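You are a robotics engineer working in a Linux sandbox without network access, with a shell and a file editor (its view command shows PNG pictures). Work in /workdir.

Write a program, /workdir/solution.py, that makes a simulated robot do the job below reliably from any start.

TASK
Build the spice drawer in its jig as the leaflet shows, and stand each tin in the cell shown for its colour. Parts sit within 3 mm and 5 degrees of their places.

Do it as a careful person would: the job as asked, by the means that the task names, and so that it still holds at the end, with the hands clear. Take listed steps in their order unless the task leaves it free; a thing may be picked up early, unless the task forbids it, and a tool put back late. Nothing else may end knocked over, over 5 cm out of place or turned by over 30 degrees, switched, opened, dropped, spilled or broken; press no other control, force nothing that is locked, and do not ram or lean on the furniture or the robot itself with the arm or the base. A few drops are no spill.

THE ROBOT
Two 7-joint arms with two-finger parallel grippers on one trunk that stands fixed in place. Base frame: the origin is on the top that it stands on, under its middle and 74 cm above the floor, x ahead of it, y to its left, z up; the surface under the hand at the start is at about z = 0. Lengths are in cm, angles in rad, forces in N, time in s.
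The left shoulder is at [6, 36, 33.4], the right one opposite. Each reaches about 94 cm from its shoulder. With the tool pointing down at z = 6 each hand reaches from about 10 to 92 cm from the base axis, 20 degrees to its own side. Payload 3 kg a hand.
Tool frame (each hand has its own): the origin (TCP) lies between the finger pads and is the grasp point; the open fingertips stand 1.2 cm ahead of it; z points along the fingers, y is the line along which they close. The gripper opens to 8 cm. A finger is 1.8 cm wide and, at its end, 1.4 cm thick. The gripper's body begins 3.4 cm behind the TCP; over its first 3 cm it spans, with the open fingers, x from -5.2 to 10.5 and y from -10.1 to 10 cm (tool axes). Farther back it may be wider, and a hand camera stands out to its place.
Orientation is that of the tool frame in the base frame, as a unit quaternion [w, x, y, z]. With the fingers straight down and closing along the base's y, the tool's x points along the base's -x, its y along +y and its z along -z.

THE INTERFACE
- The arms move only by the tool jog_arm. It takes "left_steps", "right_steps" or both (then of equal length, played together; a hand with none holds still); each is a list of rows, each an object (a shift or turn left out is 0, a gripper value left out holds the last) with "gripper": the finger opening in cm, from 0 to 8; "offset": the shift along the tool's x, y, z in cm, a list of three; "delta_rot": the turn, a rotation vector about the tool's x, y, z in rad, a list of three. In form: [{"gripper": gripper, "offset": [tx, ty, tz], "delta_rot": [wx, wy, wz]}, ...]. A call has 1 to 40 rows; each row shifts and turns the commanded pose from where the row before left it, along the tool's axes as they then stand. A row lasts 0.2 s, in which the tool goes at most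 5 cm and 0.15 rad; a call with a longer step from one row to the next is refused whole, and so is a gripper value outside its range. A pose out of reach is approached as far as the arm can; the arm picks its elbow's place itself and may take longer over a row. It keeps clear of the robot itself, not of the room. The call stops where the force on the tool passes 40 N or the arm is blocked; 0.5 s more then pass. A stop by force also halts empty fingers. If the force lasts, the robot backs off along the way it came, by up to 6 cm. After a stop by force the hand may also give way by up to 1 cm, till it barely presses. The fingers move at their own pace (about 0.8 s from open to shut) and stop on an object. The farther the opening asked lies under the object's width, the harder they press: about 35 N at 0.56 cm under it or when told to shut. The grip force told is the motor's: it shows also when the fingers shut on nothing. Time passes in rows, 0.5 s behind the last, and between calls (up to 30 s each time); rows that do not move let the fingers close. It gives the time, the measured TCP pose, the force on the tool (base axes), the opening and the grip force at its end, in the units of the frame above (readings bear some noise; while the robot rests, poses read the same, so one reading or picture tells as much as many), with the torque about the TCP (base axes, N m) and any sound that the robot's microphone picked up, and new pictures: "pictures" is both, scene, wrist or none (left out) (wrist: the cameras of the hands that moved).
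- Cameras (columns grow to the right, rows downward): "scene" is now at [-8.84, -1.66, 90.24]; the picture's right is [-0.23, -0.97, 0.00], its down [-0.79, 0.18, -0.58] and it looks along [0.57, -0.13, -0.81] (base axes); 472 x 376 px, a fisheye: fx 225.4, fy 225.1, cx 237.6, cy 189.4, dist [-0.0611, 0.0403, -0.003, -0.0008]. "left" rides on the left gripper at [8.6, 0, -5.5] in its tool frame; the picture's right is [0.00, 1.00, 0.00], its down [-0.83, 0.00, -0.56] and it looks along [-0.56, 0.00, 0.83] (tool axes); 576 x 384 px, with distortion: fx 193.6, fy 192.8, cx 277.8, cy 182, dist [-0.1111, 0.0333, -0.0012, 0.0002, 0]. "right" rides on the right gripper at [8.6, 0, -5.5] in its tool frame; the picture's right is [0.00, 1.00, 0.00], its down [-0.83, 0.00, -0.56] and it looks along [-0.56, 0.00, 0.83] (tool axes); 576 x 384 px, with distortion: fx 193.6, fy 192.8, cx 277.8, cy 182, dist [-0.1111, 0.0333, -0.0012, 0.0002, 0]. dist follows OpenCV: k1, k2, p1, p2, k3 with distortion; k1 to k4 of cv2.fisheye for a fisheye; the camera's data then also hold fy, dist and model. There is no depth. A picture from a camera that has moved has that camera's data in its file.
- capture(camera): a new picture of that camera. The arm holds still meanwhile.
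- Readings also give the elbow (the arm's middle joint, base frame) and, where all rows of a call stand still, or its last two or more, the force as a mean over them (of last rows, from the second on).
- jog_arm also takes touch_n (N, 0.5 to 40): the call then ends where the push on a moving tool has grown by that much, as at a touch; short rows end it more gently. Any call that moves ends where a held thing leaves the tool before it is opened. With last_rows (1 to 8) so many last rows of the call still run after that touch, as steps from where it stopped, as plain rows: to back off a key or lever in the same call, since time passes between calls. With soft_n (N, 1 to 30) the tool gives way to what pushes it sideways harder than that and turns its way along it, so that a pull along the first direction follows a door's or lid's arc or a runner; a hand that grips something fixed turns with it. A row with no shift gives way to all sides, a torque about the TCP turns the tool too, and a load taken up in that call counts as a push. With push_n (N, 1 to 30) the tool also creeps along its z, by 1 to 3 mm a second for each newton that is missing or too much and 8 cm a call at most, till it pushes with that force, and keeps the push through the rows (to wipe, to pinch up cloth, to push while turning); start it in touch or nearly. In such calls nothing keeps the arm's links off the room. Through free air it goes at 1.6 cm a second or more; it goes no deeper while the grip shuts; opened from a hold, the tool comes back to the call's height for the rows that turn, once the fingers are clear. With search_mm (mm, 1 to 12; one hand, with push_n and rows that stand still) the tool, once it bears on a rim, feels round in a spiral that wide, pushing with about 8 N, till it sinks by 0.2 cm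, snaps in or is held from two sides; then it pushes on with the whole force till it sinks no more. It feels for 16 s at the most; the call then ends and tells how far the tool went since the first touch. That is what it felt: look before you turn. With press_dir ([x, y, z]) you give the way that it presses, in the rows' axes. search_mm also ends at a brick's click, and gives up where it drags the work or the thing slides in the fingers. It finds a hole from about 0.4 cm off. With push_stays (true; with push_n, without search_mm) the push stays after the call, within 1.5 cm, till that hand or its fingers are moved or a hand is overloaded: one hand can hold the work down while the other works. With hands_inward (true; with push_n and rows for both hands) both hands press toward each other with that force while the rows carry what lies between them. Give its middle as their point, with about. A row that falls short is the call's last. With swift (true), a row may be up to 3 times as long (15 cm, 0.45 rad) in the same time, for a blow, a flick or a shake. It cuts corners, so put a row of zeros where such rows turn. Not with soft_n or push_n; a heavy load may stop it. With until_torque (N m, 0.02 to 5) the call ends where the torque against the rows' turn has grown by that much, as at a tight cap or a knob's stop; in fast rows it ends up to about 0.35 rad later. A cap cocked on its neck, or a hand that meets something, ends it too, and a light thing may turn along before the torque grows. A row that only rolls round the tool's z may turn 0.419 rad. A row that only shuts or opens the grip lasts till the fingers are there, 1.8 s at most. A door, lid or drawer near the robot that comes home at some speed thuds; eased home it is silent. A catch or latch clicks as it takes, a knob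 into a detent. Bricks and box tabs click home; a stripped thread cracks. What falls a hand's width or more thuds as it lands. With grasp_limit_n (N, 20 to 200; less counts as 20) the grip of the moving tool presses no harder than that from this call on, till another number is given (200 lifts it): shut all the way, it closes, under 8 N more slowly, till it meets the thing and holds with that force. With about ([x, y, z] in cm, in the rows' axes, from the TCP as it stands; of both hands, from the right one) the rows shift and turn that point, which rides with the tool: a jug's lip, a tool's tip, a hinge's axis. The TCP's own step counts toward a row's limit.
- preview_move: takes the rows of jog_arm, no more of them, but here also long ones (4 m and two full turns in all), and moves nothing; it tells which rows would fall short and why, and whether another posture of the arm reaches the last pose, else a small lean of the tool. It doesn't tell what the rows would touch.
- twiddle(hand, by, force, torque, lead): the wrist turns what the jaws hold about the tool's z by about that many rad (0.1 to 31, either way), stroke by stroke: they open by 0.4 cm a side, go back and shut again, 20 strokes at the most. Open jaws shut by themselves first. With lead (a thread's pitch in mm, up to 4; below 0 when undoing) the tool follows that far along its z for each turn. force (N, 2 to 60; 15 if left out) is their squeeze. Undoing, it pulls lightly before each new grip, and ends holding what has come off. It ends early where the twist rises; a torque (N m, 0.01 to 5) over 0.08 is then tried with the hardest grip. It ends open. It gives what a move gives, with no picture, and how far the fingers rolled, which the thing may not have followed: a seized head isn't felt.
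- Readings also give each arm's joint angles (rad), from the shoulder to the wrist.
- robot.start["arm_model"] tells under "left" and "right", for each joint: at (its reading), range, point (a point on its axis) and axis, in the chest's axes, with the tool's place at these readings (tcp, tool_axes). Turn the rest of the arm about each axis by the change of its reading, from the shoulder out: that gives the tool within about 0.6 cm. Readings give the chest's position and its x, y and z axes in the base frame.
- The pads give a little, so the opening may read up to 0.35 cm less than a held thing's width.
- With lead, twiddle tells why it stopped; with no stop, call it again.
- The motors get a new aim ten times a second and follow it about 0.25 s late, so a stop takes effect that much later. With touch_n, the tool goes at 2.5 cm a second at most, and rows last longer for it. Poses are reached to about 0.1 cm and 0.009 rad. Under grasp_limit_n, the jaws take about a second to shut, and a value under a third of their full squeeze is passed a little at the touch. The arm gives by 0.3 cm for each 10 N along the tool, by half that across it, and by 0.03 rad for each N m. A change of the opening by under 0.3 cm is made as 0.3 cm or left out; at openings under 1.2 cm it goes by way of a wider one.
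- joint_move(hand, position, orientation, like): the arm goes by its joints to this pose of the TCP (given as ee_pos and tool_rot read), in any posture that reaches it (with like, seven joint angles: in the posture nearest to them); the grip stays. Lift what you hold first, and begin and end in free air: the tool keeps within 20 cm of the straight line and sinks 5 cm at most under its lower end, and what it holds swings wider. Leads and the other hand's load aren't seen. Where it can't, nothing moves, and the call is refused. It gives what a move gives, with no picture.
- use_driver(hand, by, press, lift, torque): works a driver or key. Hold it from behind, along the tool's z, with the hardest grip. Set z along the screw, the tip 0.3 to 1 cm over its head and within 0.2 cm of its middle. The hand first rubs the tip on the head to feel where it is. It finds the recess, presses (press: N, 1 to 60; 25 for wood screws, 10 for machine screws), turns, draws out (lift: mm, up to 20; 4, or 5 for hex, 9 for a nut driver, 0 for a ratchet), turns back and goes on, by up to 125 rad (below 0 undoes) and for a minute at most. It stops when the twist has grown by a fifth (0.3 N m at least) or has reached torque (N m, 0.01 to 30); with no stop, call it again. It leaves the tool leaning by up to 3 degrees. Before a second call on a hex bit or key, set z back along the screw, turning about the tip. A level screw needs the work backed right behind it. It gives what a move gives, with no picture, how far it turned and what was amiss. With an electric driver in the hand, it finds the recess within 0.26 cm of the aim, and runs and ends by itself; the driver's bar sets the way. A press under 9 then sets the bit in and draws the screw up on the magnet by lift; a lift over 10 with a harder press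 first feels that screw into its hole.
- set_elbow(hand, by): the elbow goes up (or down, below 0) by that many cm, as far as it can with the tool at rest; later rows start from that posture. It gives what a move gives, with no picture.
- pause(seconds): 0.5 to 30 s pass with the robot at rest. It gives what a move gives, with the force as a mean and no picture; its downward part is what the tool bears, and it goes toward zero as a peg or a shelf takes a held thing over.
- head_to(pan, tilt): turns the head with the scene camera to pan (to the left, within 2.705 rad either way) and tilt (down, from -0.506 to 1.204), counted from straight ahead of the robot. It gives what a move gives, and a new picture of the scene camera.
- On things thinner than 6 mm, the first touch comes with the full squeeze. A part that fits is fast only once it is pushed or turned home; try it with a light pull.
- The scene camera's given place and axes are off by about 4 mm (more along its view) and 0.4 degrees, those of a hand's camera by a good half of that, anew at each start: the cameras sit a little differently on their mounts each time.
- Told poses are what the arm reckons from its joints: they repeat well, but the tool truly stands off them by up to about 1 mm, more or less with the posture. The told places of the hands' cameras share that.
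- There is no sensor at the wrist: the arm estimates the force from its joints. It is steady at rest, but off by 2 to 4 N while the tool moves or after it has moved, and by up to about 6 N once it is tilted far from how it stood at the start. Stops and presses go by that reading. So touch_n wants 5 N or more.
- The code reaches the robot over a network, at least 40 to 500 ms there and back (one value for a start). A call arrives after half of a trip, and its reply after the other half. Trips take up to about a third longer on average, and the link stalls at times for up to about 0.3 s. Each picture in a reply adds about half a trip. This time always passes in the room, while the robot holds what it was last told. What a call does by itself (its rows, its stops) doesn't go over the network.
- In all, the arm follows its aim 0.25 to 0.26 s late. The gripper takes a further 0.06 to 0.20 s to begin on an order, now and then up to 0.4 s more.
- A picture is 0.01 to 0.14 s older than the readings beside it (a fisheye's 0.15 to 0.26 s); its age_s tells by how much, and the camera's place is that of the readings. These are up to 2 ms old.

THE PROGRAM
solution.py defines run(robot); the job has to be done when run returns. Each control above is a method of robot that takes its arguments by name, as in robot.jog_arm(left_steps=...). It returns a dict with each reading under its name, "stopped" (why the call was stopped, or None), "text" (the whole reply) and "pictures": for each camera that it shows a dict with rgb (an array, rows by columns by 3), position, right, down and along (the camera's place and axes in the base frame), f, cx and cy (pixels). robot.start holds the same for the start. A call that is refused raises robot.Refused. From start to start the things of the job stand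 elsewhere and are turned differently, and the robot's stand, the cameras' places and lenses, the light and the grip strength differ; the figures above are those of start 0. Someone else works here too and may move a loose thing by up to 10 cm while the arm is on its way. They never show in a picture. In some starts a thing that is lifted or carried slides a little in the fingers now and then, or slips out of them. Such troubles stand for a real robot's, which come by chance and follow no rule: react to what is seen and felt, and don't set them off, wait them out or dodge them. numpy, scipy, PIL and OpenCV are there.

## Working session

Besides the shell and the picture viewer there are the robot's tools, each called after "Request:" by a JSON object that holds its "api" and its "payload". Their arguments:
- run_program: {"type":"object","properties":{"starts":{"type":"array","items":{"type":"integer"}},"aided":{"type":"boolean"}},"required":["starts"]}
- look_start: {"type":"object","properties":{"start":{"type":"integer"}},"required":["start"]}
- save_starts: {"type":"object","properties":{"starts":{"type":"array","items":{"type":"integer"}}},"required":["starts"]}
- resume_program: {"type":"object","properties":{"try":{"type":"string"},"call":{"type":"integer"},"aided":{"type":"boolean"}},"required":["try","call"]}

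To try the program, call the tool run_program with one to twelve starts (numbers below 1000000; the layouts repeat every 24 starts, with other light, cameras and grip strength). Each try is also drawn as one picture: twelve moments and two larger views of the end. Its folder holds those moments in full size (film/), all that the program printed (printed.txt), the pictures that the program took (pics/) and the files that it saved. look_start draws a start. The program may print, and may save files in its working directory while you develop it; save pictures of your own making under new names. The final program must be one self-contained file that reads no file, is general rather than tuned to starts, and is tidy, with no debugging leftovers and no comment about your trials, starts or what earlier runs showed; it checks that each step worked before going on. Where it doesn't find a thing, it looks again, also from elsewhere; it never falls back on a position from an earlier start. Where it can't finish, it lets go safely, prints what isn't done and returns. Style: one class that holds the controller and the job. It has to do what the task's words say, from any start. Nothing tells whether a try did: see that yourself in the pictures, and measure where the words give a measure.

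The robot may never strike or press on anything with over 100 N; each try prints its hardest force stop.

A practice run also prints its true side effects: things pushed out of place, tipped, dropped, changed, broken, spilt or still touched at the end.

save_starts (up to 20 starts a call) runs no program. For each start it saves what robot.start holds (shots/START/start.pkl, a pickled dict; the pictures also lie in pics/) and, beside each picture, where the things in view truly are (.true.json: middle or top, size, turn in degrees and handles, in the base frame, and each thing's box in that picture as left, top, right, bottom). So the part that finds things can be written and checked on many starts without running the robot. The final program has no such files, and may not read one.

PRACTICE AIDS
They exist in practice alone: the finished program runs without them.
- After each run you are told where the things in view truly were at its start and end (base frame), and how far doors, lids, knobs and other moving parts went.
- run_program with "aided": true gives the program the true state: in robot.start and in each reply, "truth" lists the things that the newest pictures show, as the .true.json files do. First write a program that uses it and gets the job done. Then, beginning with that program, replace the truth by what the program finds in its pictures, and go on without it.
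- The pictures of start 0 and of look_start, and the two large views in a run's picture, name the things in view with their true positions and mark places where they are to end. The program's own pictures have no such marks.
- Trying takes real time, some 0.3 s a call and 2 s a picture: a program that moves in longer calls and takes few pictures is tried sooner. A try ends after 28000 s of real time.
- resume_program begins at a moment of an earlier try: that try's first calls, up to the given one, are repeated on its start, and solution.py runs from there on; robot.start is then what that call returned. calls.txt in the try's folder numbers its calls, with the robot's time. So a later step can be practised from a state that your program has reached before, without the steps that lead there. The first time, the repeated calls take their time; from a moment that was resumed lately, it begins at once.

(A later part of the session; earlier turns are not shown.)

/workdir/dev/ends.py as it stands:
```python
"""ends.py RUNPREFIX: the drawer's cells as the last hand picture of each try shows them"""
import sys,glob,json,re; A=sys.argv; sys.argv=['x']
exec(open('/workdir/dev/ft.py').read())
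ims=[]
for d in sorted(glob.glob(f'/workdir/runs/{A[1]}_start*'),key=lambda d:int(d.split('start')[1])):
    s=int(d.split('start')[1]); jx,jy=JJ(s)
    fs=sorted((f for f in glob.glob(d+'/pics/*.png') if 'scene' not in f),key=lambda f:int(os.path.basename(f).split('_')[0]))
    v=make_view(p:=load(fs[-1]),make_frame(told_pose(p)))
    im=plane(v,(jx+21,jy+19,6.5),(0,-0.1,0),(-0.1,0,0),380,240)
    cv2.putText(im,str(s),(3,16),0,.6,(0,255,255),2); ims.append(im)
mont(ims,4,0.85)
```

Request:
{"api": "run_program", "payload": {"starts": [178,179,180,181,182,183,184,185,186,187,188,200]}}

```text
start 178: the program ran to its end; ended at 1230 s after 624 calls; force stops 0; side effects: none; picture: runs/077_start178/film.png
truly, at the start (base frame, cm): drawer side middle [37.1, 28.5, 3.2], turned 0.0 degrees; drawer side middle [37.1, 32.2, 3.2], turned 0.0 degrees; drawer back middle [37.5, 35.9, 3.2], turned 0.0 degrees; long divider middle [37.5, 39.6, 2.4], turned 0.0 degrees; long divider middle [37.5, 43.3, 2.4], turned 0.0 degrees; short divider middle [29.0, 47.0, 2.4], turned 0.0 degrees; short divider middle [29.0, 50.7, 2.4], turned 0.0 degrees; short divider middle [45.9, 47.0, 2.4], turned 0.0 degrees; short divider middle [45.9, 50.7, 2.4], turned 0.0 degrees; paprika tin middle [16.7, -5.0, 3.5], turned 65.0 degrees; sage tin middle [32.8, -17.9, 3.5], turned 70.0 degrees; turmeric tin middle [28.7, -28.0, 3.5], turned 130.0 degrees; pepper tin middle [54.1, -35.3, 3.5], turned 65.0 degrees; mace tin middle [40.3, -25.3, 3.5], turned -84.0 degrees; juniper tin middle [53.7, -25.1, 3.5], turned -30.0 degrees; salt tin middle [18.5, 9.1, 3.5], turned 61.0 degrees
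truly, at the end (base frame, cm): drawer side middle [39.6, 22.3, 3.4], turned 0.0 degrees; drawer side middle [39.7, -8.3, 3.4], turned 0.0 degrees; drawer back middle [47.6, 7.0, 3.4], turned -90.0 degrees; long divider middle [41.3, 6.9, 2.6], turned -90.0 degrees; long divider middle [35.3, 6.9, 2.6], turned -90.0 degrees; short divider middle [40.7, 10.0, 2.6], turned 0.0 degrees; short divider middle [40.7, 16.0, 2.6], turned 0.0 degrees; short divider middle [40.8, -2.0, 2.6], turned 0.0 degrees; short divider middle [40.7, 4.0, 2.6], turned 0.0 degrees; paprika tin middle [44.3, 19.0, 4.3], turned 156.0 degrees; sage tin middle [44.2, 12.9, 4.3], turned 22.0 degrees; turmeric tin middle [44.2, 7.0, 4.3], turned 50.0 degrees; pepper tin middle [44.3, 1.1, 4.3], turned 105.0 degrees; mace tin middle [44.2, -4.9, 4.3], turned -64.0 degrees; juniper tin middle [38.1, 19.0, 4.3], turned 19.0 degrees; salt tin middle [38.3, 13.1, 4.3], turned 51.0 degrees
Trouble: the tin for cell 1 has slipped out of the fingers.
Trouble: the tin for cell 2 has slipped out of the fingers.
Trouble: the tin for cell 2 lies on the table and may have rolled.
The drawer is built and filled.

start 179: the program ran to its end; ended at 933 s after 571 calls; force stops 0; side effects: none; picture: runs/077_start179/film.png
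truly, at the start (base frame, cm): drawer side middle [37.1, 38.5, 3.2], turned 0.0 degrees; drawer side middle [37.1, 42.2, 3.2], turned 0.0 degrees; drawer back middle [37.5, 45.9, 3.2], turned 0.0 degrees; long divider middle [37.5, 49.6, 2.4], turned 0.0 degrees; long divider middle [37.5, 53.3, 2.4], turned 0.0 degrees; short divider middle [29.0, 57.0, 2.4], turned 0.0 degrees; short divider middle [29.0, 60.7, 2.4], turned 0.0 degrees; short divider middle [45.9, 57.0, 2.4], turned 0.0 degrees; short divider middle [45.9, 60.7, 2.4], turned 0.0 degrees; paprika tin middle [12.4, 10.4, 3.5], turned 30.0 degrees; sage tin middle [48.4, -22.2, 3.5], turned -117.0 degrees; turmeric tin middle [13.0, -0.3, 3.5], turned -130.0 degrees; pepper tin middle [38.1, -9.9, 3.5], turned -149.0 degrees; mace tin middle [35.6, -17.9, 3.5], turned 109.0 degrees; juniper tin middle [42.3, -35.9, 3.5], turned -142.0 degrees; salt tin middle [26.4, -17.0, 3.5], turned -161.0 degrees
truly, at the end (base frame, cm): drawer side middle [39.6, 32.3, 3.4], turned 0.0 degrees; drawer side middle [39.6, 1.7, 3.4], turned 0.0 degrees; drawer back middle [47.6, 17.0, 3.4], turned -90.0 degrees; long divider middle [41.3, 17.0, 2.6], turned -90.0 degrees; long divider middle [35.3, 17.1, 2.6], turned -90.0 degrees; short divider middle [40.7, 20.0, 2.6], turned -1.0 degrees; short divider middle [40.7, 26.0, 2.6], turned 0.0 degrees; short divider middle [40.6, 8.0, 2.6], turned -1.0 degrees; short divider middle [40.6, 14.0, 2.6], turned -1.0 degrees; paprika tin middle [44.2, 29.0, 4.3], turned -60.0 degrees; sage tin middle [44.3, 23.0, 4.3], turned -77.0 degrees; turmeric tin middle [44.2, 17.0, 4.3], turned -60.0 degrees; pepper tin middle [44.3, 10.9, 4.3], turned -140.0 degrees;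 mace tin middle [44.2, 5.1, 4.3], turned 130.0 degrees; juniper tin middle [38.3, 29.0, 4.3], turned -82.0 degrees; salt tin middle [38.1, 23.0, 4.3], turned 139.0 degrees
Trouble: the tin for cell 8 is not where it was.
The drawer is built and filled.

start 180: the program ran to its end; ended at 968 s after 613 calls; force stops 0; side effects: none; picture: runs/077_start180/film.png
truly, at the start (base frame, cm): drawer side middle [37.1, 28.5, 3.2], turned 0.0 degrees; drawer side middle [37.1, 32.2, 3.2], turned 0.0 degrees; drawer back middle [37.5, 35.9, 3.2], turned 0.0 degrees; long divider middle [37.5, 39.6, 2.4], turned 0.0 degrees; long divider middle [37.5, 43.3, 2.4], turned 0.0 degrees; short divider middle [29.0, 47.0, 2.4], turned 0.0 degrees; short divider middle [29.0, 50.7, 2.4], turned 0.0 degrees; short divider middle [45.9, 47.0, 2.4], turned 0.0 degrees; short divider middle [45.9, 50.7, 2.4], turned 0.0 degrees; paprika tin middle [16.1, -22.3, 3.5], turned -163.0 degrees; sage tin middle [42.1, -40.0, 3.5], turned -134.0 degrees; turmeric tin middle [19.5, 18.4, 3.5], turned 59.0 degrees; pepper tin middle [16.6, -12.7, 3.5], turned 171.0 degrees; mace tin middle [32.7, -34.7, 3.5], turned -99.0 degrees; juniper tin middle [41.5, -19.4, 3.5], turned 114.0 degrees; salt tin middle [50.7, -25.0, 3.5], turned -130.0 degrees
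truly, at the end (base frame, cm): drawer side middle [39.6, 22.3, 3.4], turned 0.0 degrees; drawer side middle [39.6, -8.3, 3.4], turned 0.0 degrees; drawer back middle [47.6, 6.9, 3.4], turned -90.0 degrees; long divider middle [41.2, 6.9, 2.6], turned -90.0 degrees; long divider middle [35.2, 6.9, 2.6], turned -90.0 degrees; short divider middle [40.7, 9.9, 2.6], turned 0.0 degrees; short divider middle [40.6, 15.9, 2.6], turned 0.0 degrees; short divider middle [40.6, -2.0, 2.6], turned 0.0 degrees; short divider middle [40.7, 3.9, 2.6], turned 0.0 degrees; paprika tin middle [44.3, 18.9, 4.3], turned -104.0 degrees; sage tin middle [44.3, 13.0, 4.3], turned -74.0 degrees; turmeric tin middle [44.2, 6.9, 4.3], turned 32.0 degrees; pepper tin middle [44.2, 1.0, 4.3], turned 171.0 degrees; mace tin middle [44.2, -5.0, 4.3], turned -39.0 degrees; juniper tin middle [38.2, 19.0, 4.3], turned 155.0 degrees; salt tin middle [38.2, 12.9, 4.3], turned -80.0 degrees
Trouble: the short divider 3 sticks in its lane.
Trouble: the tin for cell 3 is not between the fingers.
Trouble: the tin for cell 9 is not between the fingers.
The drawer is built and filled.

start 181: the program ran to its end; ended at 1353 s after 657 calls; force stops 0; side effects: none; picture: runs/077_start181/film.png
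truly, at the start (base frame, cm): drawer side middle [37.1, 18.5, 3.2], turned 0.0 degrees; drawer side middle [37.1, 22.2, 3.2], turned 0.0 degrees; drawer back middle [37.5, 25.9, 3.2], turned 0.0 degrees; long divider middle [37.5, 29.6, 2.4], turned 0.0 degrees; long divider middle [37.5, 33.3, 2.4], turned 0.0 degrees; short divider middle [29.0, 37.0, 2.4], turned 0.0 degrees; short divider middle [29.0, 40.7, 2.4], turned 0.0 degrees; short divider middle [45.9, 37.0, 2.4], turned 0.0 degrees; short divider middle [45.9, 40.7, 2.4], turned 0.0 degrees; paprika tin middle [20.0, -35.8, 3.5], turned -86.0 degrees; sage tin middle [35.4, -37.7, 3.5], turned 59.0 degrees; turmeric tin middle [14.6, 4.8, 3.5], turned 145.0 degrees; pepper tin middle [62.3, -43.7, 3.5], turned -58.0 degrees; mace tin middle [33.2, -26.6, 3.5], turned -36.0 degrees; juniper tin middle [45.2, -26.7, 3.5], turned -141.0 degrees; salt tin middle [21.4, -26.7, 3.5], turned -1.0 degrees
truly, at the end (base frame, cm): drawer side middle [39.5, 12.3, 3.4], turned 0.0 degrees; drawer side middle [39.5, -18.3, 3.4], turned 0.0 degrees; drawer back middle [47.5, -3.1, 3.4], turned -90.0 degrees; long divider middle [41.2, -3.0, 2.6], turned -90.0 degrees; long divider middle [35.2, -3.0, 2.6], turned -90.0 degrees; short divider middle [40.6, 0.0, 2.6], turned -1.0 degrees; short divider middle [40.6, 6.0, 2.6], turned -1.0 degrees; short divider middle [40.6, -12.0, 2.6], turned -1.0 degrees; short divider middle [40.6, -6.0, 2.6], turned -1.0 degrees; paprika tin middle [44.2, 9.1, 4.3], turned 33.0 degrees; sage tin middle [44.1, 3.1, 4.3], turned 100.0 degrees; turmeric tin middle [44.2, -2.9, 4.3], turned 145.0 degrees; pepper tin middle [44.1, -9.0, 4.3], turned -18.0 degrees; mace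 tin middle [44.2, -14.9, 4.3], turned -84.0 degrees; juniper tin middle [38.2, 9.1, 4.3], turned -121.0 degrees; salt tin middle [38.1, 3.0, 4.3], turned 39.0 degrees
Trouble: the short divider 2 does not go into its slots.
Trouble: the tin for cell 5 is not where it was.
The drawer is built and filled.

start 182: the program ran to its end; ended at 1083 s after 619 calls; force stops 0; side effects: none; picture: runs/077_start182/film.png
truly, at the start (base frame, cm): drawer side middle [37.1, 18.5, 3.2], turned 0.0 degrees; drawer side middle [37.1, 22.2, 3.2], turned 0.0 degrees; drawer back middle [37.5, 25.9, 3.2], turned 0.0 degrees; long divider middle [37.5, 29.6, 2.4], turned 0.0 degrees; long divider middle [37.5, 33.3, 2.4], turned 0.0 degrees; short divider middle [29.0, 37.0, 2.4], turned 0.0 degrees; short divider middle [29.0, 40.7, 2.4], turned 0.0 degrees; short divider middle [45.9, 37.0, 2.4], turned 0.0 degrees; short divider middle [45.9, 40.7, 2.4], turned 0.0 degrees; paprika tin middle [44.3, -50.6, 3.5], turned 136.0 degrees; sage tin middle [57.0, -29.0, 3.5], turned -116.0 degrees; turmeric tin middle [20.7, -41.0, 3.5], turned -89.0 degrees; pepper tin middle [35.3, -49.4, 3.5], turned -137.0 degrees; mace tin middle [35.4, -26.6, 3.5], turned -92.0 degrees; juniper tin middle [43.3, -29.1, 3.5], turned -40.0 degrees; salt tin middle [39.0, -38.7, 3.5], turned -51.0 degrees
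truly, at the end (base frame, cm): drawer side middle [39.6, 12.3, 3.4], turned 0.0 degrees; drawer side middle [39.6, -18.3, 3.4], turned 0.0 degrees; drawer back middle [47.6, -3.1, 3.4], turned -90.0 degrees; long divider middle [41.3, -3.1, 2.6], turned -90.0 degrees; long divider middle [35.3, -3.1, 2.6], turned -90.0 degrees; short divider middle [40.7, -0.1, 2.6], turned 0.0 degrees; short divider middle [40.7, 5.9, 2.6], turned 0.0 degrees; short divider middle [40.7, -12.1, 2.6], turned 0.0 degrees; short divider middle [40.7, -6.1, 2.6], turned 0.0 degrees; paprika tin middle [44.2, 9.0, 4.3], turned -154.0 degrees; sage tin middle [44.4, 3.1, 4.3], turned -86.0 degrees; turmeric tin middle [44.3, -3.0, 4.3], turned 121.0 degrees; pepper tin middle [44.2, -9.0, 4.3], turned -77.0 degrees; mace tin middle [44.2, -15.1, 4.3], turned -82.0 degrees; juniper tin middle [38.2, 8.9, 4.3], turned 0.0 degrees; salt tin middle [38.2, 2.9, 4.3], turned 9.0 degrees
Trouble: the short divider 1 has slipped out of the fingers.
The drawer is built and filled.

start 183: the program ran to its end; ended at 1134 s after 698 calls; force stops 0; side effects: none; picture: runs/077_start183/film.png
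truly, at the start (base frame, cm): drawer side middle [37.1, 18.5, 3.2], turned 0.0 degrees; drawer side middle [37.1, 22.2, 3.2], turned 0.0 degrees; drawer back middle [37.5, 25.9, 3.2], turned 0.0 degrees; long divider middle [37.5, 29.6, 2.4], turned 0.0 degrees; long divider middle [37.5, 33.3, 2.4], turned 0.0 degrees; short divider middle [29.0, 37.0, 2.4], turned 0.0 degrees; short divider middle [29.0, 40.7, 2.4], turned 0.0 degrees; short divider middle [45.9, 37.0, 2.4], turned 0.0 degrees; short divider middle [45.9, 40.7, 2.4], turned 0.0 degrees; paprika tin middle [70.4, -31.9, 3.5], turned -84.0 degrees; sage tin middle [20.2, -41.3, 3.5], turned -125.0 degrees; turmeric tin middle [21.4, -26.7, 3.5], turned -114.0 degrees; pepper tin middle [31.6, -40.3, 3.5], turned -141.0 degrees; mace tin middle [29.6, -53.1, 3.5], turned 39.0 degrees; juniper tin middle [33.1, -31.5, 3.5], turned -68.0 degrees; salt tin middle [19.1, -2.2, 3.5], turned -162.0 degrees
truly, at the end (base frame, cm): drawer side middle [39.6, 12.4, 3.4], turned 0.0 degrees; drawer side middle [39.5, -18.2, 3.4], turned 0.0 degrees; drawer back middle [47.5, -3.0, 3.4], turned -90.0 degrees; long divider middle [41.2, -2.9, 2.6], turned -90.0 degrees; long divider middle [35.2, -2.9, 2.6], turned -90.0 degrees; short divider middle [40.6, 0.1, 2.6], turned -1.0 degrees; short divider middle [40.6, 6.1, 2.6], turned -1.0 degrees; short divider middle [40.6, -11.9, 2.6], turned 0.0 degrees; short divider middle [40.6, -5.9, 2.6], turned -1.0 degrees; paprika tin middle [44.2, 9.0, 4.3], turned -84.0 degrees; sage tin middle [44.3, 3.2, 4.3], turned 36.0 degrees; turmeric tin middle [44.4, -2.9, 4.3], turned 27.0 degrees; pepper tin middle [44.3, -8.9, 4.3], turned 5.0 degrees; mace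 tin middle [44.3, -15.1, 4.3], turned 109.0 degrees; juniper tin middle [38.2, 9.1, 4.3], turned 2.0 degrees; salt tin middle [38.3, 3.1, 4.3], turned 178.0 degrees
Trouble: the left side has slipped out of the fingers.
Trouble: the tin for cell 4 is not where it was.
Trouble: the tin for cell 10 has slipped out of the fingers.
Trouble: the tin for cell 10 has slipped out of the fingers.
Trouble: the tin for cell 10 is not between the fingers.
The drawer is built and filled.

start 184: the program ran to its end; ended at 917 s after 533 calls; force stops 0; side effects: none; picture: runs/077_start184/film.png
truly, at the start (base frame, cm): drawer side middle [37.1, 18.5, 3.2], turned 0.0 degrees; drawer side middle [37.1, 22.2, 3.2], turned 0.0 degrees; drawer back middle [37.5, 25.9, 3.2], turned 0.0 degrees; long divider middle [37.5, 29.6, 2.4], turned 0.0 degrees; long divider middle [37.5, 33.3, 2.4], turned 0.0 degrees; short divider middle [29.0, 37.0, 2.4], turned 0.0 degrees; short divider middle [29.0, 40.7, 2.4], turned 0.0 degrees; short divider middle [45.9, 37.0, 2.4], turned 0.0 degrees; short divider middle [45.9, 40.7, 2.4], turned 0.0 degrees; paprika tin middle [37.6, -48.7, 3.5], turned -133.0 degrees; sage tin middle [22.7, -41.1, 3.5], turned 32.0 degrees; turmeric tin middle [17.0, -18.1, 3.5], turned -160.0 degrees; pepper tin middle [25.7, -26.8, 3.5], turned 94.0 degrees; mace tin middle [36.7, -31.8, 3.5], turned -95.0 degrees; juniper tin middle [44.7, -38.7, 3.5], turned 124.0 degrees; salt tin middle [20.3, -1.8, 3.5], turned -4.0 degrees
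truly, at the end (base frame, cm): drawer side middle [39.6, 12.3, 3.4], turned 0.0 degrees; drawer side middle [39.7, -18.3, 3.4], turned 0.0 degrees; drawer back middle [47.6, -3.1, 3.4], turned -90.0 degrees; long divider middle [41.3, -3.0, 2.6], turned -90.0 degrees; long divider middle [35.3, -3.0, 2.6], turned -90.0 degrees; short divider middle [40.7, 0.0, 2.6], turned 0.0 degrees; short divider middle [40.7, 6.0, 2.6], turned 0.0 degrees; short divider middle [40.7, -12.0, 2.6], turned 0.0 degrees; short divider middle [40.7, -6.0, 2.6], turned 0.0 degrees; paprika tin middle [44.3, 9.0, 4.3], turned -63.0 degrees; sage tin middle [44.4, 3.0, 4.3], turned -139.0 degrees; turmeric tin middle [44.3, -3.1, 4.3], turned -139.0 degrees; pepper tin middle [44.3, -8.9, 4.3], turned 163.0 degrees; mace tin middle [44.3, -15.0, 4.3], turned -74.0 degrees; juniper tin middle [38.2, 9.0, 4.3], turned -176.0 degrees; salt tin middle [38.2, 3.0, 4.3], turned -43.0 degrees
The drawer is built and filled.

start 185: the program ran to its end; ended at 1516 s after 803 calls; force stops 0; side effects: none; picture: runs/077_start185/film.png
truly, at the start (base frame, cm): drawer side middle [32.1, 18.5, 3.2], turned 0.0 degrees; drawer side middle [32.1, 22.2, 3.2], turned 0.0 degrees; drawer back middle [32.5, 25.9, 3.2], turned 0.0 degrees; long divider middle [32.5, 29.6, 2.4], turned 0.0 degrees; long divider middle [32.5, 33.3, 2.4], turned 0.0 degrees; short divider middle [24.0, 37.0, 2.4], turned 0.0 degrees; short divider middle [24.0, 40.7, 2.4], turned 0.0 degrees; short divider middle [40.9, 37.0, 2.4], turned 0.0 degrees; short divider middle [40.9, 40.7, 2.4], turned 0.0 degrees; paprika tin middle [0.3, -11.2, 3.5], turned -141.0 degrees; turmeric tin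 middle [11.3, -20.9, 3.5], turned -67.0 degrees; pepper tin middle [22.7, -28.5, 3.5], turned 65.0 degrees; mace tin middle [36.5, -28.6, 3.5], turned 117.0 degrees; juniper tin middle [52.1, -39.7, 3.5], turned -80.0 degrees; salt tin middle [40.3, -40.9, 3.5], turned 142.0 degrees; cloves tin middle [12.6, 9.2, 3.5], turned 151.0 degrees
truly, at the end (base frame, cm): drawer side middle [34.5, 12.3, 3.4], turned 0.0 degrees; drawer side middle [34.5, -18.3, 3.4], turned 0.0 degrees; drawer back middle [42.5, -3.1, 3.4], turned -90.0 degrees; long divider middle [36.2, -3.0, 2.6], turned -90.0 degrees; long divider middle [30.2, -3.0, 2.6], turned -90.0 degrees; short divider middle [35.6, 0.0, 2.6], turned 0.0 degrees; short divider middle [35.6, 5.9, 2.6], turned 0.0 degrees; short divider middle [35.6, -12.0, 2.6], turned 0.0 degrees; short divider middle [35.6, -6.0, 2.6], turned 0.0 degrees; paprika tin middle [39.3, 9.0, 4.3], turned -170.0 degrees; sage tin middle [39.3, 3.0, 4.3], turned -166.0 degrees; turmeric tin middle [39.2, -2.8, 4.3], turned 33.0 degrees; pepper tin middle [39.2, -9.0, 4.3], turned -124.0 degrees; mace tin middle [39.3, -14.9, 4.3], turned -123.0 degrees; juniper tin middle [33.2, 9.0, 4.3], turned -10.0 degrees; salt tin middle [33.3, 3.0, 4.3], turned -159.0 degrees
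Trouble: the back does not go into its slots.
Trouble: the tin for cell 5 has slipped out of the fingers.
Trouble: the tin for cell 5 lies on the table and may have rolled.
Trouble: the tin for cell 10 has slipped out of the fingers.
The drawer is built and filled.

start 186: the program ran to its end; ended at 1045 s after 632 calls; force stops 0; side effects: none; picture: runs/077_start186/film.png
truly, at the start (base frame, cm): drawer side middle [37.1, 28.5, 3.2], turned 0.0 degrees; drawer side middle [37.1, 32.2, 3.2], turned 0.0 degrees; drawer back middle [37.5, 35.9, 3.2], turned 0.0 degrees; long divider middle [37.5, 39.6, 2.4], turned 0.0 degrees; long divider middle [37.5, 43.3, 2.4], turned 0.0 degrees; short divider middle [29.0, 47.0, 2.4], turned 0.0 degrees; short divider middle [29.0, 50.7, 2.4], turned 0.0 degrees; short divider middle [45.9, 47.0, 2.4], turned 0.0 degrees; short divider middle [45.9, 50.7, 2.4], turned 0.0 degrees; paprika tin middle [49.1, -28.1, 3.5], turned -127.0 degrees; sage tin middle [52.3, -40.3, 3.5], turned 95.0 degrees; turmeric tin middle [32.8, -39.8, 3.5], turned 105.0 degrees; pepper tin middle [26.3, -15.6, 3.5], turned -135.0 degrees; mace tin middle [14.2, -1.1, 3.5], turned 166.0 degrees; juniper tin middle [40.2, -39.2, 3.5], turned 115.0 degrees; salt tin middle [42.4, -15.5, 3.5], turned 52.0 degrees
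truly, at the end (base frame, cm): drawer side middle [39.5, 22.3, 3.4], turned 0.0 degrees; drawer side middle [39.5, -8.4, 3.4], turned 0.0 degrees; drawer back middle [47.5, 6.9, 3.4], turned -90.0 degrees; long divider middle [41.2, 6.9, 2.6], turned -90.0 degrees; long divider middle [35.2, 6.9, 2.6], turned -90.0 degrees; short divider middle [40.6, 10.0, 2.6], turned 0.0 degrees; short divider middle [40.6, 15.9, 2.6], turned 0.0 degrees; short divider middle [40.6, -2.0, 2.6], turned 0.0 degrees; short divider middle [40.6, 3.9, 2.6], turned 0.0 degrees; paprika tin middle [44.2, 19.0, 4.3], turned -87.0 degrees; sage tin middle [44.1, 13.0, 4.3], turned 158.0 degrees; turmeric tin middle [44.2, 7.0, 4.3], turned -176.0 degrees; pepper tin middle [44.1, 0.9, 4.3], turned -104.0 degrees; mace tin middle [44.1, -5.2, 4.3], turned 130.0 degrees; juniper tin middle [38.2, 19.0, 4.3], turned -170.0 degrees; salt tin middle [38.2, 13.0, 4.3], turned 79.0 degrees
Trouble: the tin for cell 10 has slipped out of the fingers.
The drawer is built and filled.

start 187: the program ran to its end; ended at 1066 s after 573 calls; force stops 2, the hardest at 40 N; side effects: none; picture: runs/077_start187/film.png
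truly, at the start (base frame, cm): drawer side middle [37.1, 18.5, 3.2], turned 0.0 degrees; drawer side middle [37.1, 22.2, 3.2], turned 0.0 degrees; drawer back middle [37.5, 25.9, 3.2], turned 0.0 degrees; long divider middle [37.5, 29.6, 2.4], turned 0.0 degrees; long divider middle [37.5, 33.3, 2.4], turned 0.0 degrees; short divider middle [29.0, 37.0, 2.4], turned 0.0 degrees; short divider middle [29.0, 40.7, 2.4], turned 0.0 degrees; short divider middle [45.9, 37.0, 2.4], turned 0.0 degrees; short divider middle [45.9, 40.7, 2.4], turned 0.0 degrees; paprika tin middle [34.0, -43.1, 3.5], turned -149.0 degrees; sage tin middle [43.6, -49.2, 3.5], turned 54.0 degrees; turmeric tin middle [10.0, -10.1, 3.5], turned 9.0 degrees; pepper tin middle [40.7, -31.9, 3.5], turned 23.0 degrees; mace tin middle [18.3, -41.1, 3.5], turned -120.0 degrees; juniper tin middle [52.4, -42.9, 3.5], turned 35.0 degrees; salt tin middle [30.5, -25.2, 3.5], turned 4.0 degrees
truly, at the end (base frame, cm): drawer side middle [39.5, 12.4, 3.4], turned 0.0 degrees; drawer side middle [39.5, -18.3, 3.4], turned 0.0 degrees; drawer back middle [47.5, -3.1, 3.4], turned -90.0 degrees; long divider middle [41.1, -3.0, 2.6], turned -90.0 degrees; long divider middle [35.1, -2.9, 2.6], turned -90.0 degrees; short divider middle [40.6, 0.1, 2.6], turned -1.0 degrees; short divider middle [40.6, 6.0, 2.6], turned -1.0 degrees; short divider middle [40.6, -11.9, 2.6], turned -1.0 degrees; short divider middle [40.6, -5.9, 2.6], turned -1.0 degrees; paprika tin middle [44.2, 9.2, 4.3], turned -79.0 degrees; sage tin middle [44.3, 3.1, 4.3], turned 114.0 degrees; turmeric tin middle [44.2, -2.8, 4.3], turned 69.0 degrees; pepper tin middle [44.2, -9.0, 4.3], turned 43.0 degrees; mace tin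 middle [44.2, -15.0, 4.3], turned 60.0 degrees; juniper tin middle [38.2, 9.0, 4.3], turned 95.0 degrees; salt tin middle [38.2, 3.0, 4.3], turned 24.0 degrees
Trouble: the back does not go into its slots.
Trouble: the short divider 4 sticks in its lane.
The drawer is built and filled.

start 188: the program ran to its end; ended at 981 s after 612 calls; force stops 0; side effects: none; picture: runs/077_start188/film.png
truly, at the start (base frame, cm): drawer side middle [37.1, 28.5, 3.2], turned 0.0 degrees; drawer side middle [37.1, 32.2, 3.2], turned 0.0 degrees; drawer back middle [37.5, 35.9, 3.2], turned 0.0 degrees; long divider middle [37.5, 39.6, 2.4], turned 0.0 degrees; long divider middle [37.5, 43.3, 2.4], turned 0.0 degrees; short divider middle [29.0, 47.0, 2.4], turned 0.0 degrees; short divider middle [29.0, 50.7, 2.4], turned 0.0 degrees; short divider middle [45.9, 47.0, 2.4], turned 0.0 degrees; short divider middle [45.9, 50.7, 2.4], turned 0.0 degrees; paprika tin middle [9.6, -17.4, 3.5], turned 109.0 degrees; sage tin middle [37.0, -27.9, 3.5], turned -96.0 degrees; turmeric tin middle [27.3, -18.9, 3.5], turned -109.0 degrees; pepper tin middle [35.0, -16.2, 3.5], turned 92.0 degrees; mace tin middle [50.9, -25.0, 3.5], turned 64.0 degrees; juniper tin middle [42.7, -17.3, 3.5], turned 132.0 degrees; salt tin middle [17.6, -23.9, 3.5], turned -104.0 degrees
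truly, at the end (base frame, cm): drawer side middle [39.6, 22.3, 3.4], turned 0.0 degrees; drawer side middle [39.7, -8.3, 3.4], turned 0.0 degrees; drawer back middle [47.6, 6.9, 3.4], turned -90.0 degrees; long divider middle [41.3, 7.0, 2.6], turned -90.0 degrees; long divider middle [35.3, 7.0, 2.6], turned -90.0 degrees; short divider middle [40.7, 10.0, 2.6], turned 0.0 degrees; short divider middle [40.7, 16.0, 2.6], turned 0.0 degrees; short divider middle [40.7, -2.0, 2.6], turned 0.0 degrees; short divider middle [40.7, 4.0, 2.6], turned 0.0 degrees; paprika tin middle [44.3, 19.0, 4.3], turned 147.0 degrees; sage tin middle [44.4, 13.0, 4.3], turned -67.0 degrees; turmeric tin middle [44.3, 7.1, 4.3], turned -178.0 degrees; pepper tin middle [44.2, 1.1, 4.3], turned 112.0 degrees; mace tin middle [44.3, -5.0, 4.3], turned 96.0 degrees; juniper tin middle [38.3, 19.1, 4.3], turned 168.0 degrees; salt tin middle [38.2, 13.1, 4.3], turned 176.0 degrees
Trouble: the tin for cell 1 does not stay in the middle of its cell.
Trouble: the tin for cell 5 is not where it was.
The drawer is built and filled.

start 200: the program ran to its end; ended at 1012 s after 612 calls; force stops 1, the hardest at 40 N; side effects: none; picture: runs/077_start200/film.png
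truly, at the start (base frame, cm): drawer side middle [32.1, 28.5, 3.2], turned 0.0 degrees; drawer side middle [32.1, 32.2, 3.2], turned 0.0 degrees; drawer back middle [32.5, 35.9, 3.2], turned 0.0 degrees; long divider middle [32.5, 39.6, 2.4], turned 0.0 degrees; long divider middle [32.5, 43.3, 2.4], turned 0.0 degrees; short divider middle [24.0, 47.0, 2.4], turned 0.0 degrees; short divider middle [24.0, 50.7, 2.4], turned 0.0 degrees; short divider middle [40.9, 47.0, 2.4], turned 0.0 degrees; short divider middle [40.9, 50.7, 2.4], turned 0.0 degrees; paprika tin middle [29.8, -40.1, 3.5], turned -147.0 degrees; sage tin middle [32.3, -26.2, 3.5], turned -134.0 degrees; turmeric tin middle [23.9, -17.5, 3.5], turned -119.0 degrees; pepper tin middle [43.1, -41.5, 3.5], turned -125.0 degrees; mace tin middle [4.9, -22.8, 3.5], turned 28.0 degrees; juniper tin middle [52.3, -26.1, 3.5], turned 46.0 degrees; salt tin middle [14.3, 0.4, 3.5], turned -86.0 degrees
truly, at the end (base frame, cm): drawer side middle [34.6, 22.4, 3.4], turned 0.0 degrees; drawer side middle [34.6, -8.3, 3.4], turned 0.0 degrees; drawer back middle [42.6, 7.1, 3.4], turned -90.0 degrees; long divider middle [36.3, 7.0, 2.6], turned -90.0 degrees; long divider middle [30.3, 7.0, 2.6], turned -90.0 degrees; short divider middle [35.7, 10.0, 2.6], turned 0.0 degrees; short divider middle [35.7, 16.1, 2.6], turned 0.0 degrees; short divider middle [35.7, -2.0, 2.6], turned 0.0 degrees; short divider middle [35.7, 4.0, 2.6], turned 0.0 degrees; paprika tin middle [39.2, 19.0, 4.3], turned -77.0 degrees; sage tin middle [39.2, 13.0, 4.3], turned -85.0 degrees; turmeric tin middle [39.2, 7.0, 4.3], turned -89.0 degrees; pepper tin middle [39.2, 1.0, 4.3], turned -64.0 degrees; mace tin middle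 [39.4, -5.1, 4.3], turned 118.0 degrees; juniper tin middle [33.2, 19.1, 4.3], turned 156.0 degrees; salt tin middle [33.2, 13.1, 4.3], turned -65.0 degrees
The drawer is built and filled.
```

```bash
cd /workdir && cmp solution.py tmp/final_075.py && echo "solution.py is the tested build" && cat > tmp/true077.txt <<'E'
178: 39.6 22.3 39.7 -8.3 47.6 7.0 41.3 6.9 35.3 6.9 40.7 10.0 40.7 16.0 40.8 -2.0 40.7 4.0 44.3 19.0 44.2 12.9 44.2 7.0 44.3 1.1 44.2 -4.9 38.1 19.0 38.3 13.1
179: 39.6 32.3 39.6 1.7 47.6 17.0 41.3 17.0 35.3 17.1 40.7 20.0 40.7 26.0 40.6 8.0 40.6 14.0 44.2 29.0 44.3 23.0 44.2 17.0 44.3 10.9 44.2 5.1 38.3 29.0 38.1 23.0
180: 39.6 22.3 39.6 -8.3 47.6 6.9 41.2 6.9 35.2 6.9 40.7 9.9 40.6 15.9 40.6 -2.0 40.7 3.9 44.3 18.9 44.3 13.0 44.2 6.9 44.2 1.0 44.2 -5.0 38.2 19.0 38.2 12.9
181: 39.5 12.3 39.5 -18.3 47.5 -3.1 41.2 -3.0 35.2 -3.0 40.6 0.0 40.6 6.0 40.6 -12.0 40.6 -6.0 44.2 9.1 44.1 3.1 44.2 -2.9 44.1 -9.0 44.2 -14.9 38.2 9.1 38.1 3.0
182: 39.6 12.3 39.6 -18.3 47.6 -3.1 41.3 -3.1 35.3 -3.1 40.7 -0.1 40.7 5.9 40.7 -12.1 40.7 -6.1 44.2 9.0 44.4 3.1 44.3 -3.0 44.2 -9.0 44.2 -15.1 38.2 8.9 38.2 2.9
183: 39.6 12.4 39.5 -18.2 47.5 -3.0 41.2 -2.9 35.2 -2.9 40.6 0.1 40.6 6.1 40.6 -11.9 40.6 -5.9 44.2 9.0 44.3 3.2 44.4 -2.9 44.3 -8.9 44.3 -15.1 38.2 9.1 38.3 3.1
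184: 39.6 12.3 39.7 -18.3 47.6 -3.1 41.3 -3.0 35.3 -3.0 40.7 0.0 40.7 6.0 40.7 -12.0 40.7 -6.0 44.3 9.0 44.4 3.0 44.3 -3.1 44.3 -8.9 44.3 -15.0 38.2 9.0 38.2 3.0
185: 34.5 12.3 34.5 -18.3 42.5 -3.1 36.2 -3.0 30.2 -3.0 35.6 0.0 35.6 5.9 35.6 -12.0 35.6 -6.0 39.3 9.0 39.3 3.0 39.2 -2.8 39.2 -9.0 39.3 -14.9 33.2 9.0 33.3 3.0
186: 39.5 22.3 39.5 -8.4 47.5 6.9 41.2 6.9 35.2 6.9 40.6 10.0 40.6 15.9 40.6 -2.0 40.6 3.9 44.2 19.0 44.1 13.0 44.2 7.0 44.1 0.9 44.1 -5.2 38.2 19.0 38.2 13.0
187: 39.5 12.4 39.5 -18.3 47.5 -3.1 41.1 -3.0 35.1 -2.9 40.6 0.1 40.6 6.0 40.6 -11.9 40.6 -5.9 44.2 9.2 44.3 3.1 44.2 -2.8 44.2 -9.0 44.2 -15.0 38.2 9.0 38.2 3.0
188: 39.6 22.3 39.7 -8.3 47.6 6.9 41.3 7.0 35.3 7.0 40.7 10.0 40.7 16.0 40.7 -2.0 40.7 4.0 44.3 19.0 44.4 13.0 44.3 7.1 44.2 1.1 44.3 -5.0 38.3 19.1 38.2 13.1
200: 34.6 22.4 34.6 -8.3 42.6 7.1 36.3 7.0 30.3 7.0 35.7 10.0 35.7 16.1 35.7 -2.0 35.7 4.0 39.2 19.0 39.2 13.0 39.2 7.0 39.2 1.0 39.4 -5.1 33.2 19.1 33.2 13.1
E
export OMP_NUM_THREADS=1 OPENBLAS_NUM_THREADS=1; python dev/gauge.py 077 tmp/true077.txt; python dev/ends.py 077
```

```text
solution.py is the tested build
178 drawer off [ 0.02 -0.02] true worst of 7: 0.20 | gauge err max 0.11 | last three [0.05 0.18 0.02] revisited []
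179 drawer off [0.   0.01] true worst of 7: 0.21 | gauge err max 0.10 | last three [0.13 0.07 0.03] revisited []
180 drawer off [-0.04 -0.07] true worst of 7: 0.09 | gauge err max 0.15 | last three [0.13 0.04 0.18] revisited []
181 drawer off [-0.1  -0.01] true worst of 7: 0.15 | gauge err max 0.14 | last three [0.11 0.15 0.21] revisited ['sumac']
    after the revisit: sumac [ 0.04 -0.01] true None
182 drawer off [ 0.   -0.08] true worst of 7: 0.20 | gauge err max 0.24 | last three [0.02 0.06 0.09] revisited []
183 drawer off [-0.08  0.09] true worst of 7: 0.21 | gauge err max 0.08 | last three [0.06 0.07 0.07] revisited []
184 drawer off [ 0.02 -0.01] true worst of 7: 0.11 | gauge err max 0.14 | last three [0.08 0.17 0.07] revisited []
185 drawer off [-0.1  -0.02] true worst of 7: 0.22 | gauge err max 0.13 | last three [0.07 0.15 0.15] revisited []
186 drawer off [-0.1  -0.07] true worst of 7: 0.17 | gauge err max 0.08 | last three [0.05 0.07 0.12] revisited ['pepper']
    after the revisit: pepper [-0.01 -0.07] true [-0.1  -0.03]
187 drawer off [-0.14  0.04] true worst of 7: 0.16 | gauge err max 0.14 | last three [0.09 0.03 0.05] revisited []
188 drawer off [ 0.02 -0.01] true worst of 7: 0.17 | gauge err max 0.11 | last three [0.09 0.1  0.19] revisited []
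200 drawer off [0.   0.03] true worst of 7: 0.17 | gauge err max 0.13 | last three [0.05 0.03 0.09] revisited []
gauge rms 0.091
```

View /workdir/tmp/m.png

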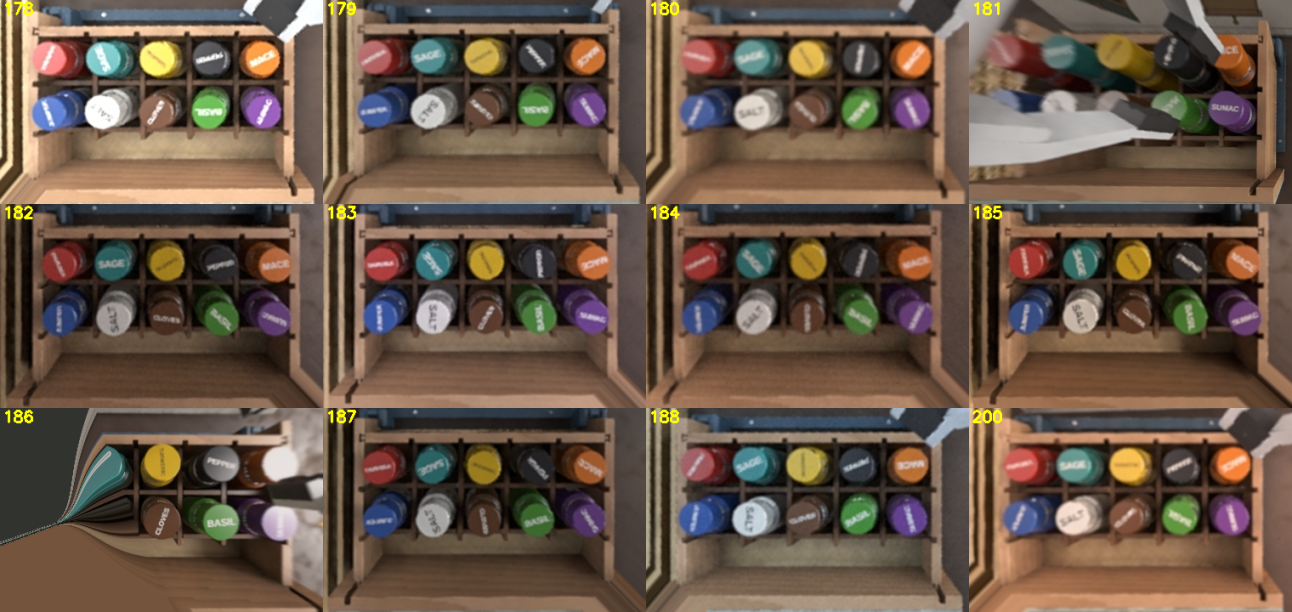

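```bash
cd /workdir && python - <<'E'
import cv2,glob,numpy as np
ims=[]
for d in sorted(glob.glob('runs/07[57]_start*'),key=lambda d:int(d.split('start')[1])):
    f=sorted(glob.glob(d+'/film/11_*.png'))[0]
    im=cv2.imread(f); h,w=im.shape[:2]
    im=cv2.resize(im[int(h*.15):int(h*.9),int(w*.1):int(w*.9)],(300,224),interpolation=cv2.INTER_AREA)
    cv2.putText(im,d.split('start')[1],(3,18),0,.6,(0,255,255),2); ims.append(im)
cv2.imwrite('tmp/last.png',np.vstack([np.hstack(ims[k:k+6]) for k in range(0,24,6)]))
E
grep -n "#" solution.py | grep -v "# -----" | head -20; grep -n "print(" solution.py; grep -n "^import\|^from" solution.py; grep -c "^class " solution.py; sed -n 1,14p solution.py
```

```text
361:# The jig's frame lies on the table under the middle of the drawer front's inner face, x towards the back.
362:# A board's frame lies in the middle of its lower edge, x along it.
606:# It leans back behind the jig. Its last panel shows the drawer from above, a coloured disc in each cell.
2177:            print(f'Trouble: {trouble}.')
2219:        print('Not done: ' + ', '.join(missing) + '.' if missing else 'The drawer is built and filled.')
2:import re
3:from itertools import islice, product, takewhile
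4:from types import SimpleNamespace as Record
6:import cv2
7:import numpy as np
8:from scipy.ndimage import gaussian_filter, gaussian_filter1d, maximum_filter
9:from scipy.optimize import linear_sum_assignment
10:from scipy.spatial import cKDTree
11:from scipy.spatial.transform import Rotation
1
"""Build the spice drawer in its jig and stand the tins in their cells. Lengths in cm, angles in rad."""
import re
from itertools import islice, product, takewhile
from types import SimpleNamespace as Record

import cv2
import numpy as np
from scipy.ndimage import gaussian_filter, gaussian_filter1d, maximum_filter
from scipy.optimize import linear_sum_assignment
from scipy.spatial import cKDTree
from scipy.spatial.transform import Rotation


# ---------------------------------------------------------------- poses (4 x 4 matrices)
```

View /workdir/tmp/last.png

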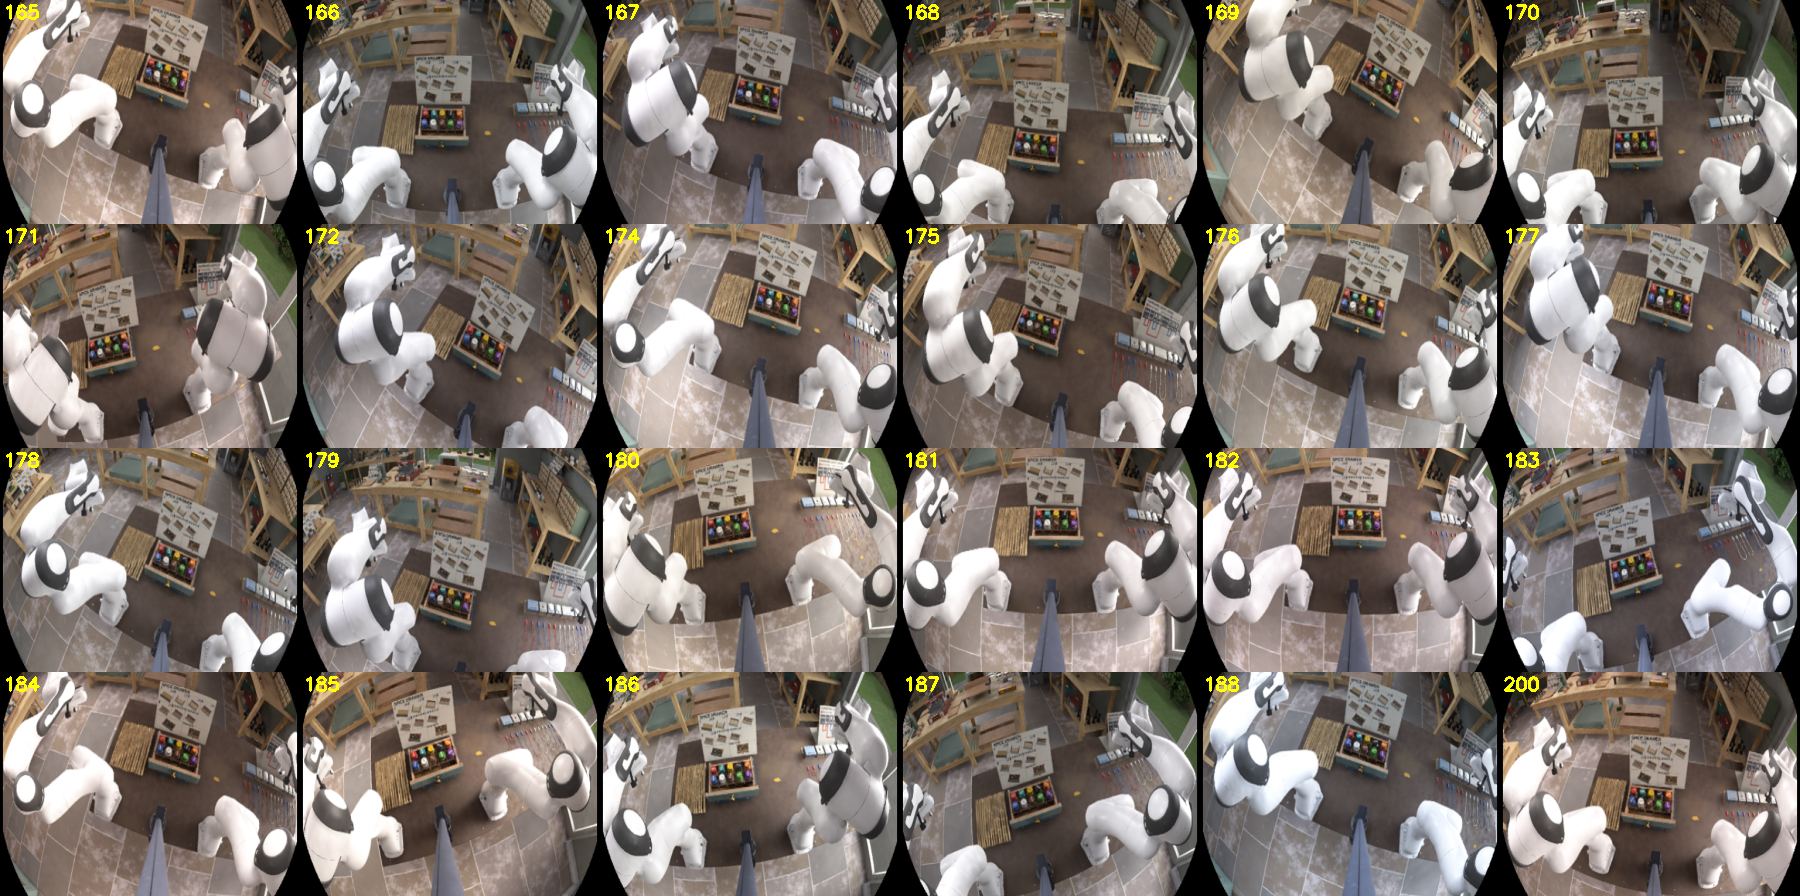

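```bash
cd /workdir && for p in "slipped out" "does not go into" "sticks in its lane" "lies on the table" "not between the fingers" "not where it was" "does not stay"; do echo "$p: $(cat runs/07[57]_start*/printed.txt | grep -c "$p") times in $(grep -l "$p" runs/07[57]_start*/printed.txt | wc -l) tries"; done; echo "jams in $(grep -lE "does not go into|sticks in" runs/07[57]_start*/printed.txt | wc -l) tries"; grep -l "built and filled" runs/07[57]_start*/printed.txt | wc -l; cmp solution.py runs/077_start200/solution.py && cmp solution.py runs/075_start165/solution.py && echo "same file as tried"
```

```text
slipped out: 22 times in 12 tries
does not go into: 8 times in 8 tries
sticks in its lane: 3 times in 3 tries
lies on the table: 4 times in 4 tries
not between the fingers: 5 times in 4 tries
not where it was: 8 times in 8 tries
does not stay: 2 times in 2 tries
jams in 9 tries
24
same file as tried
```

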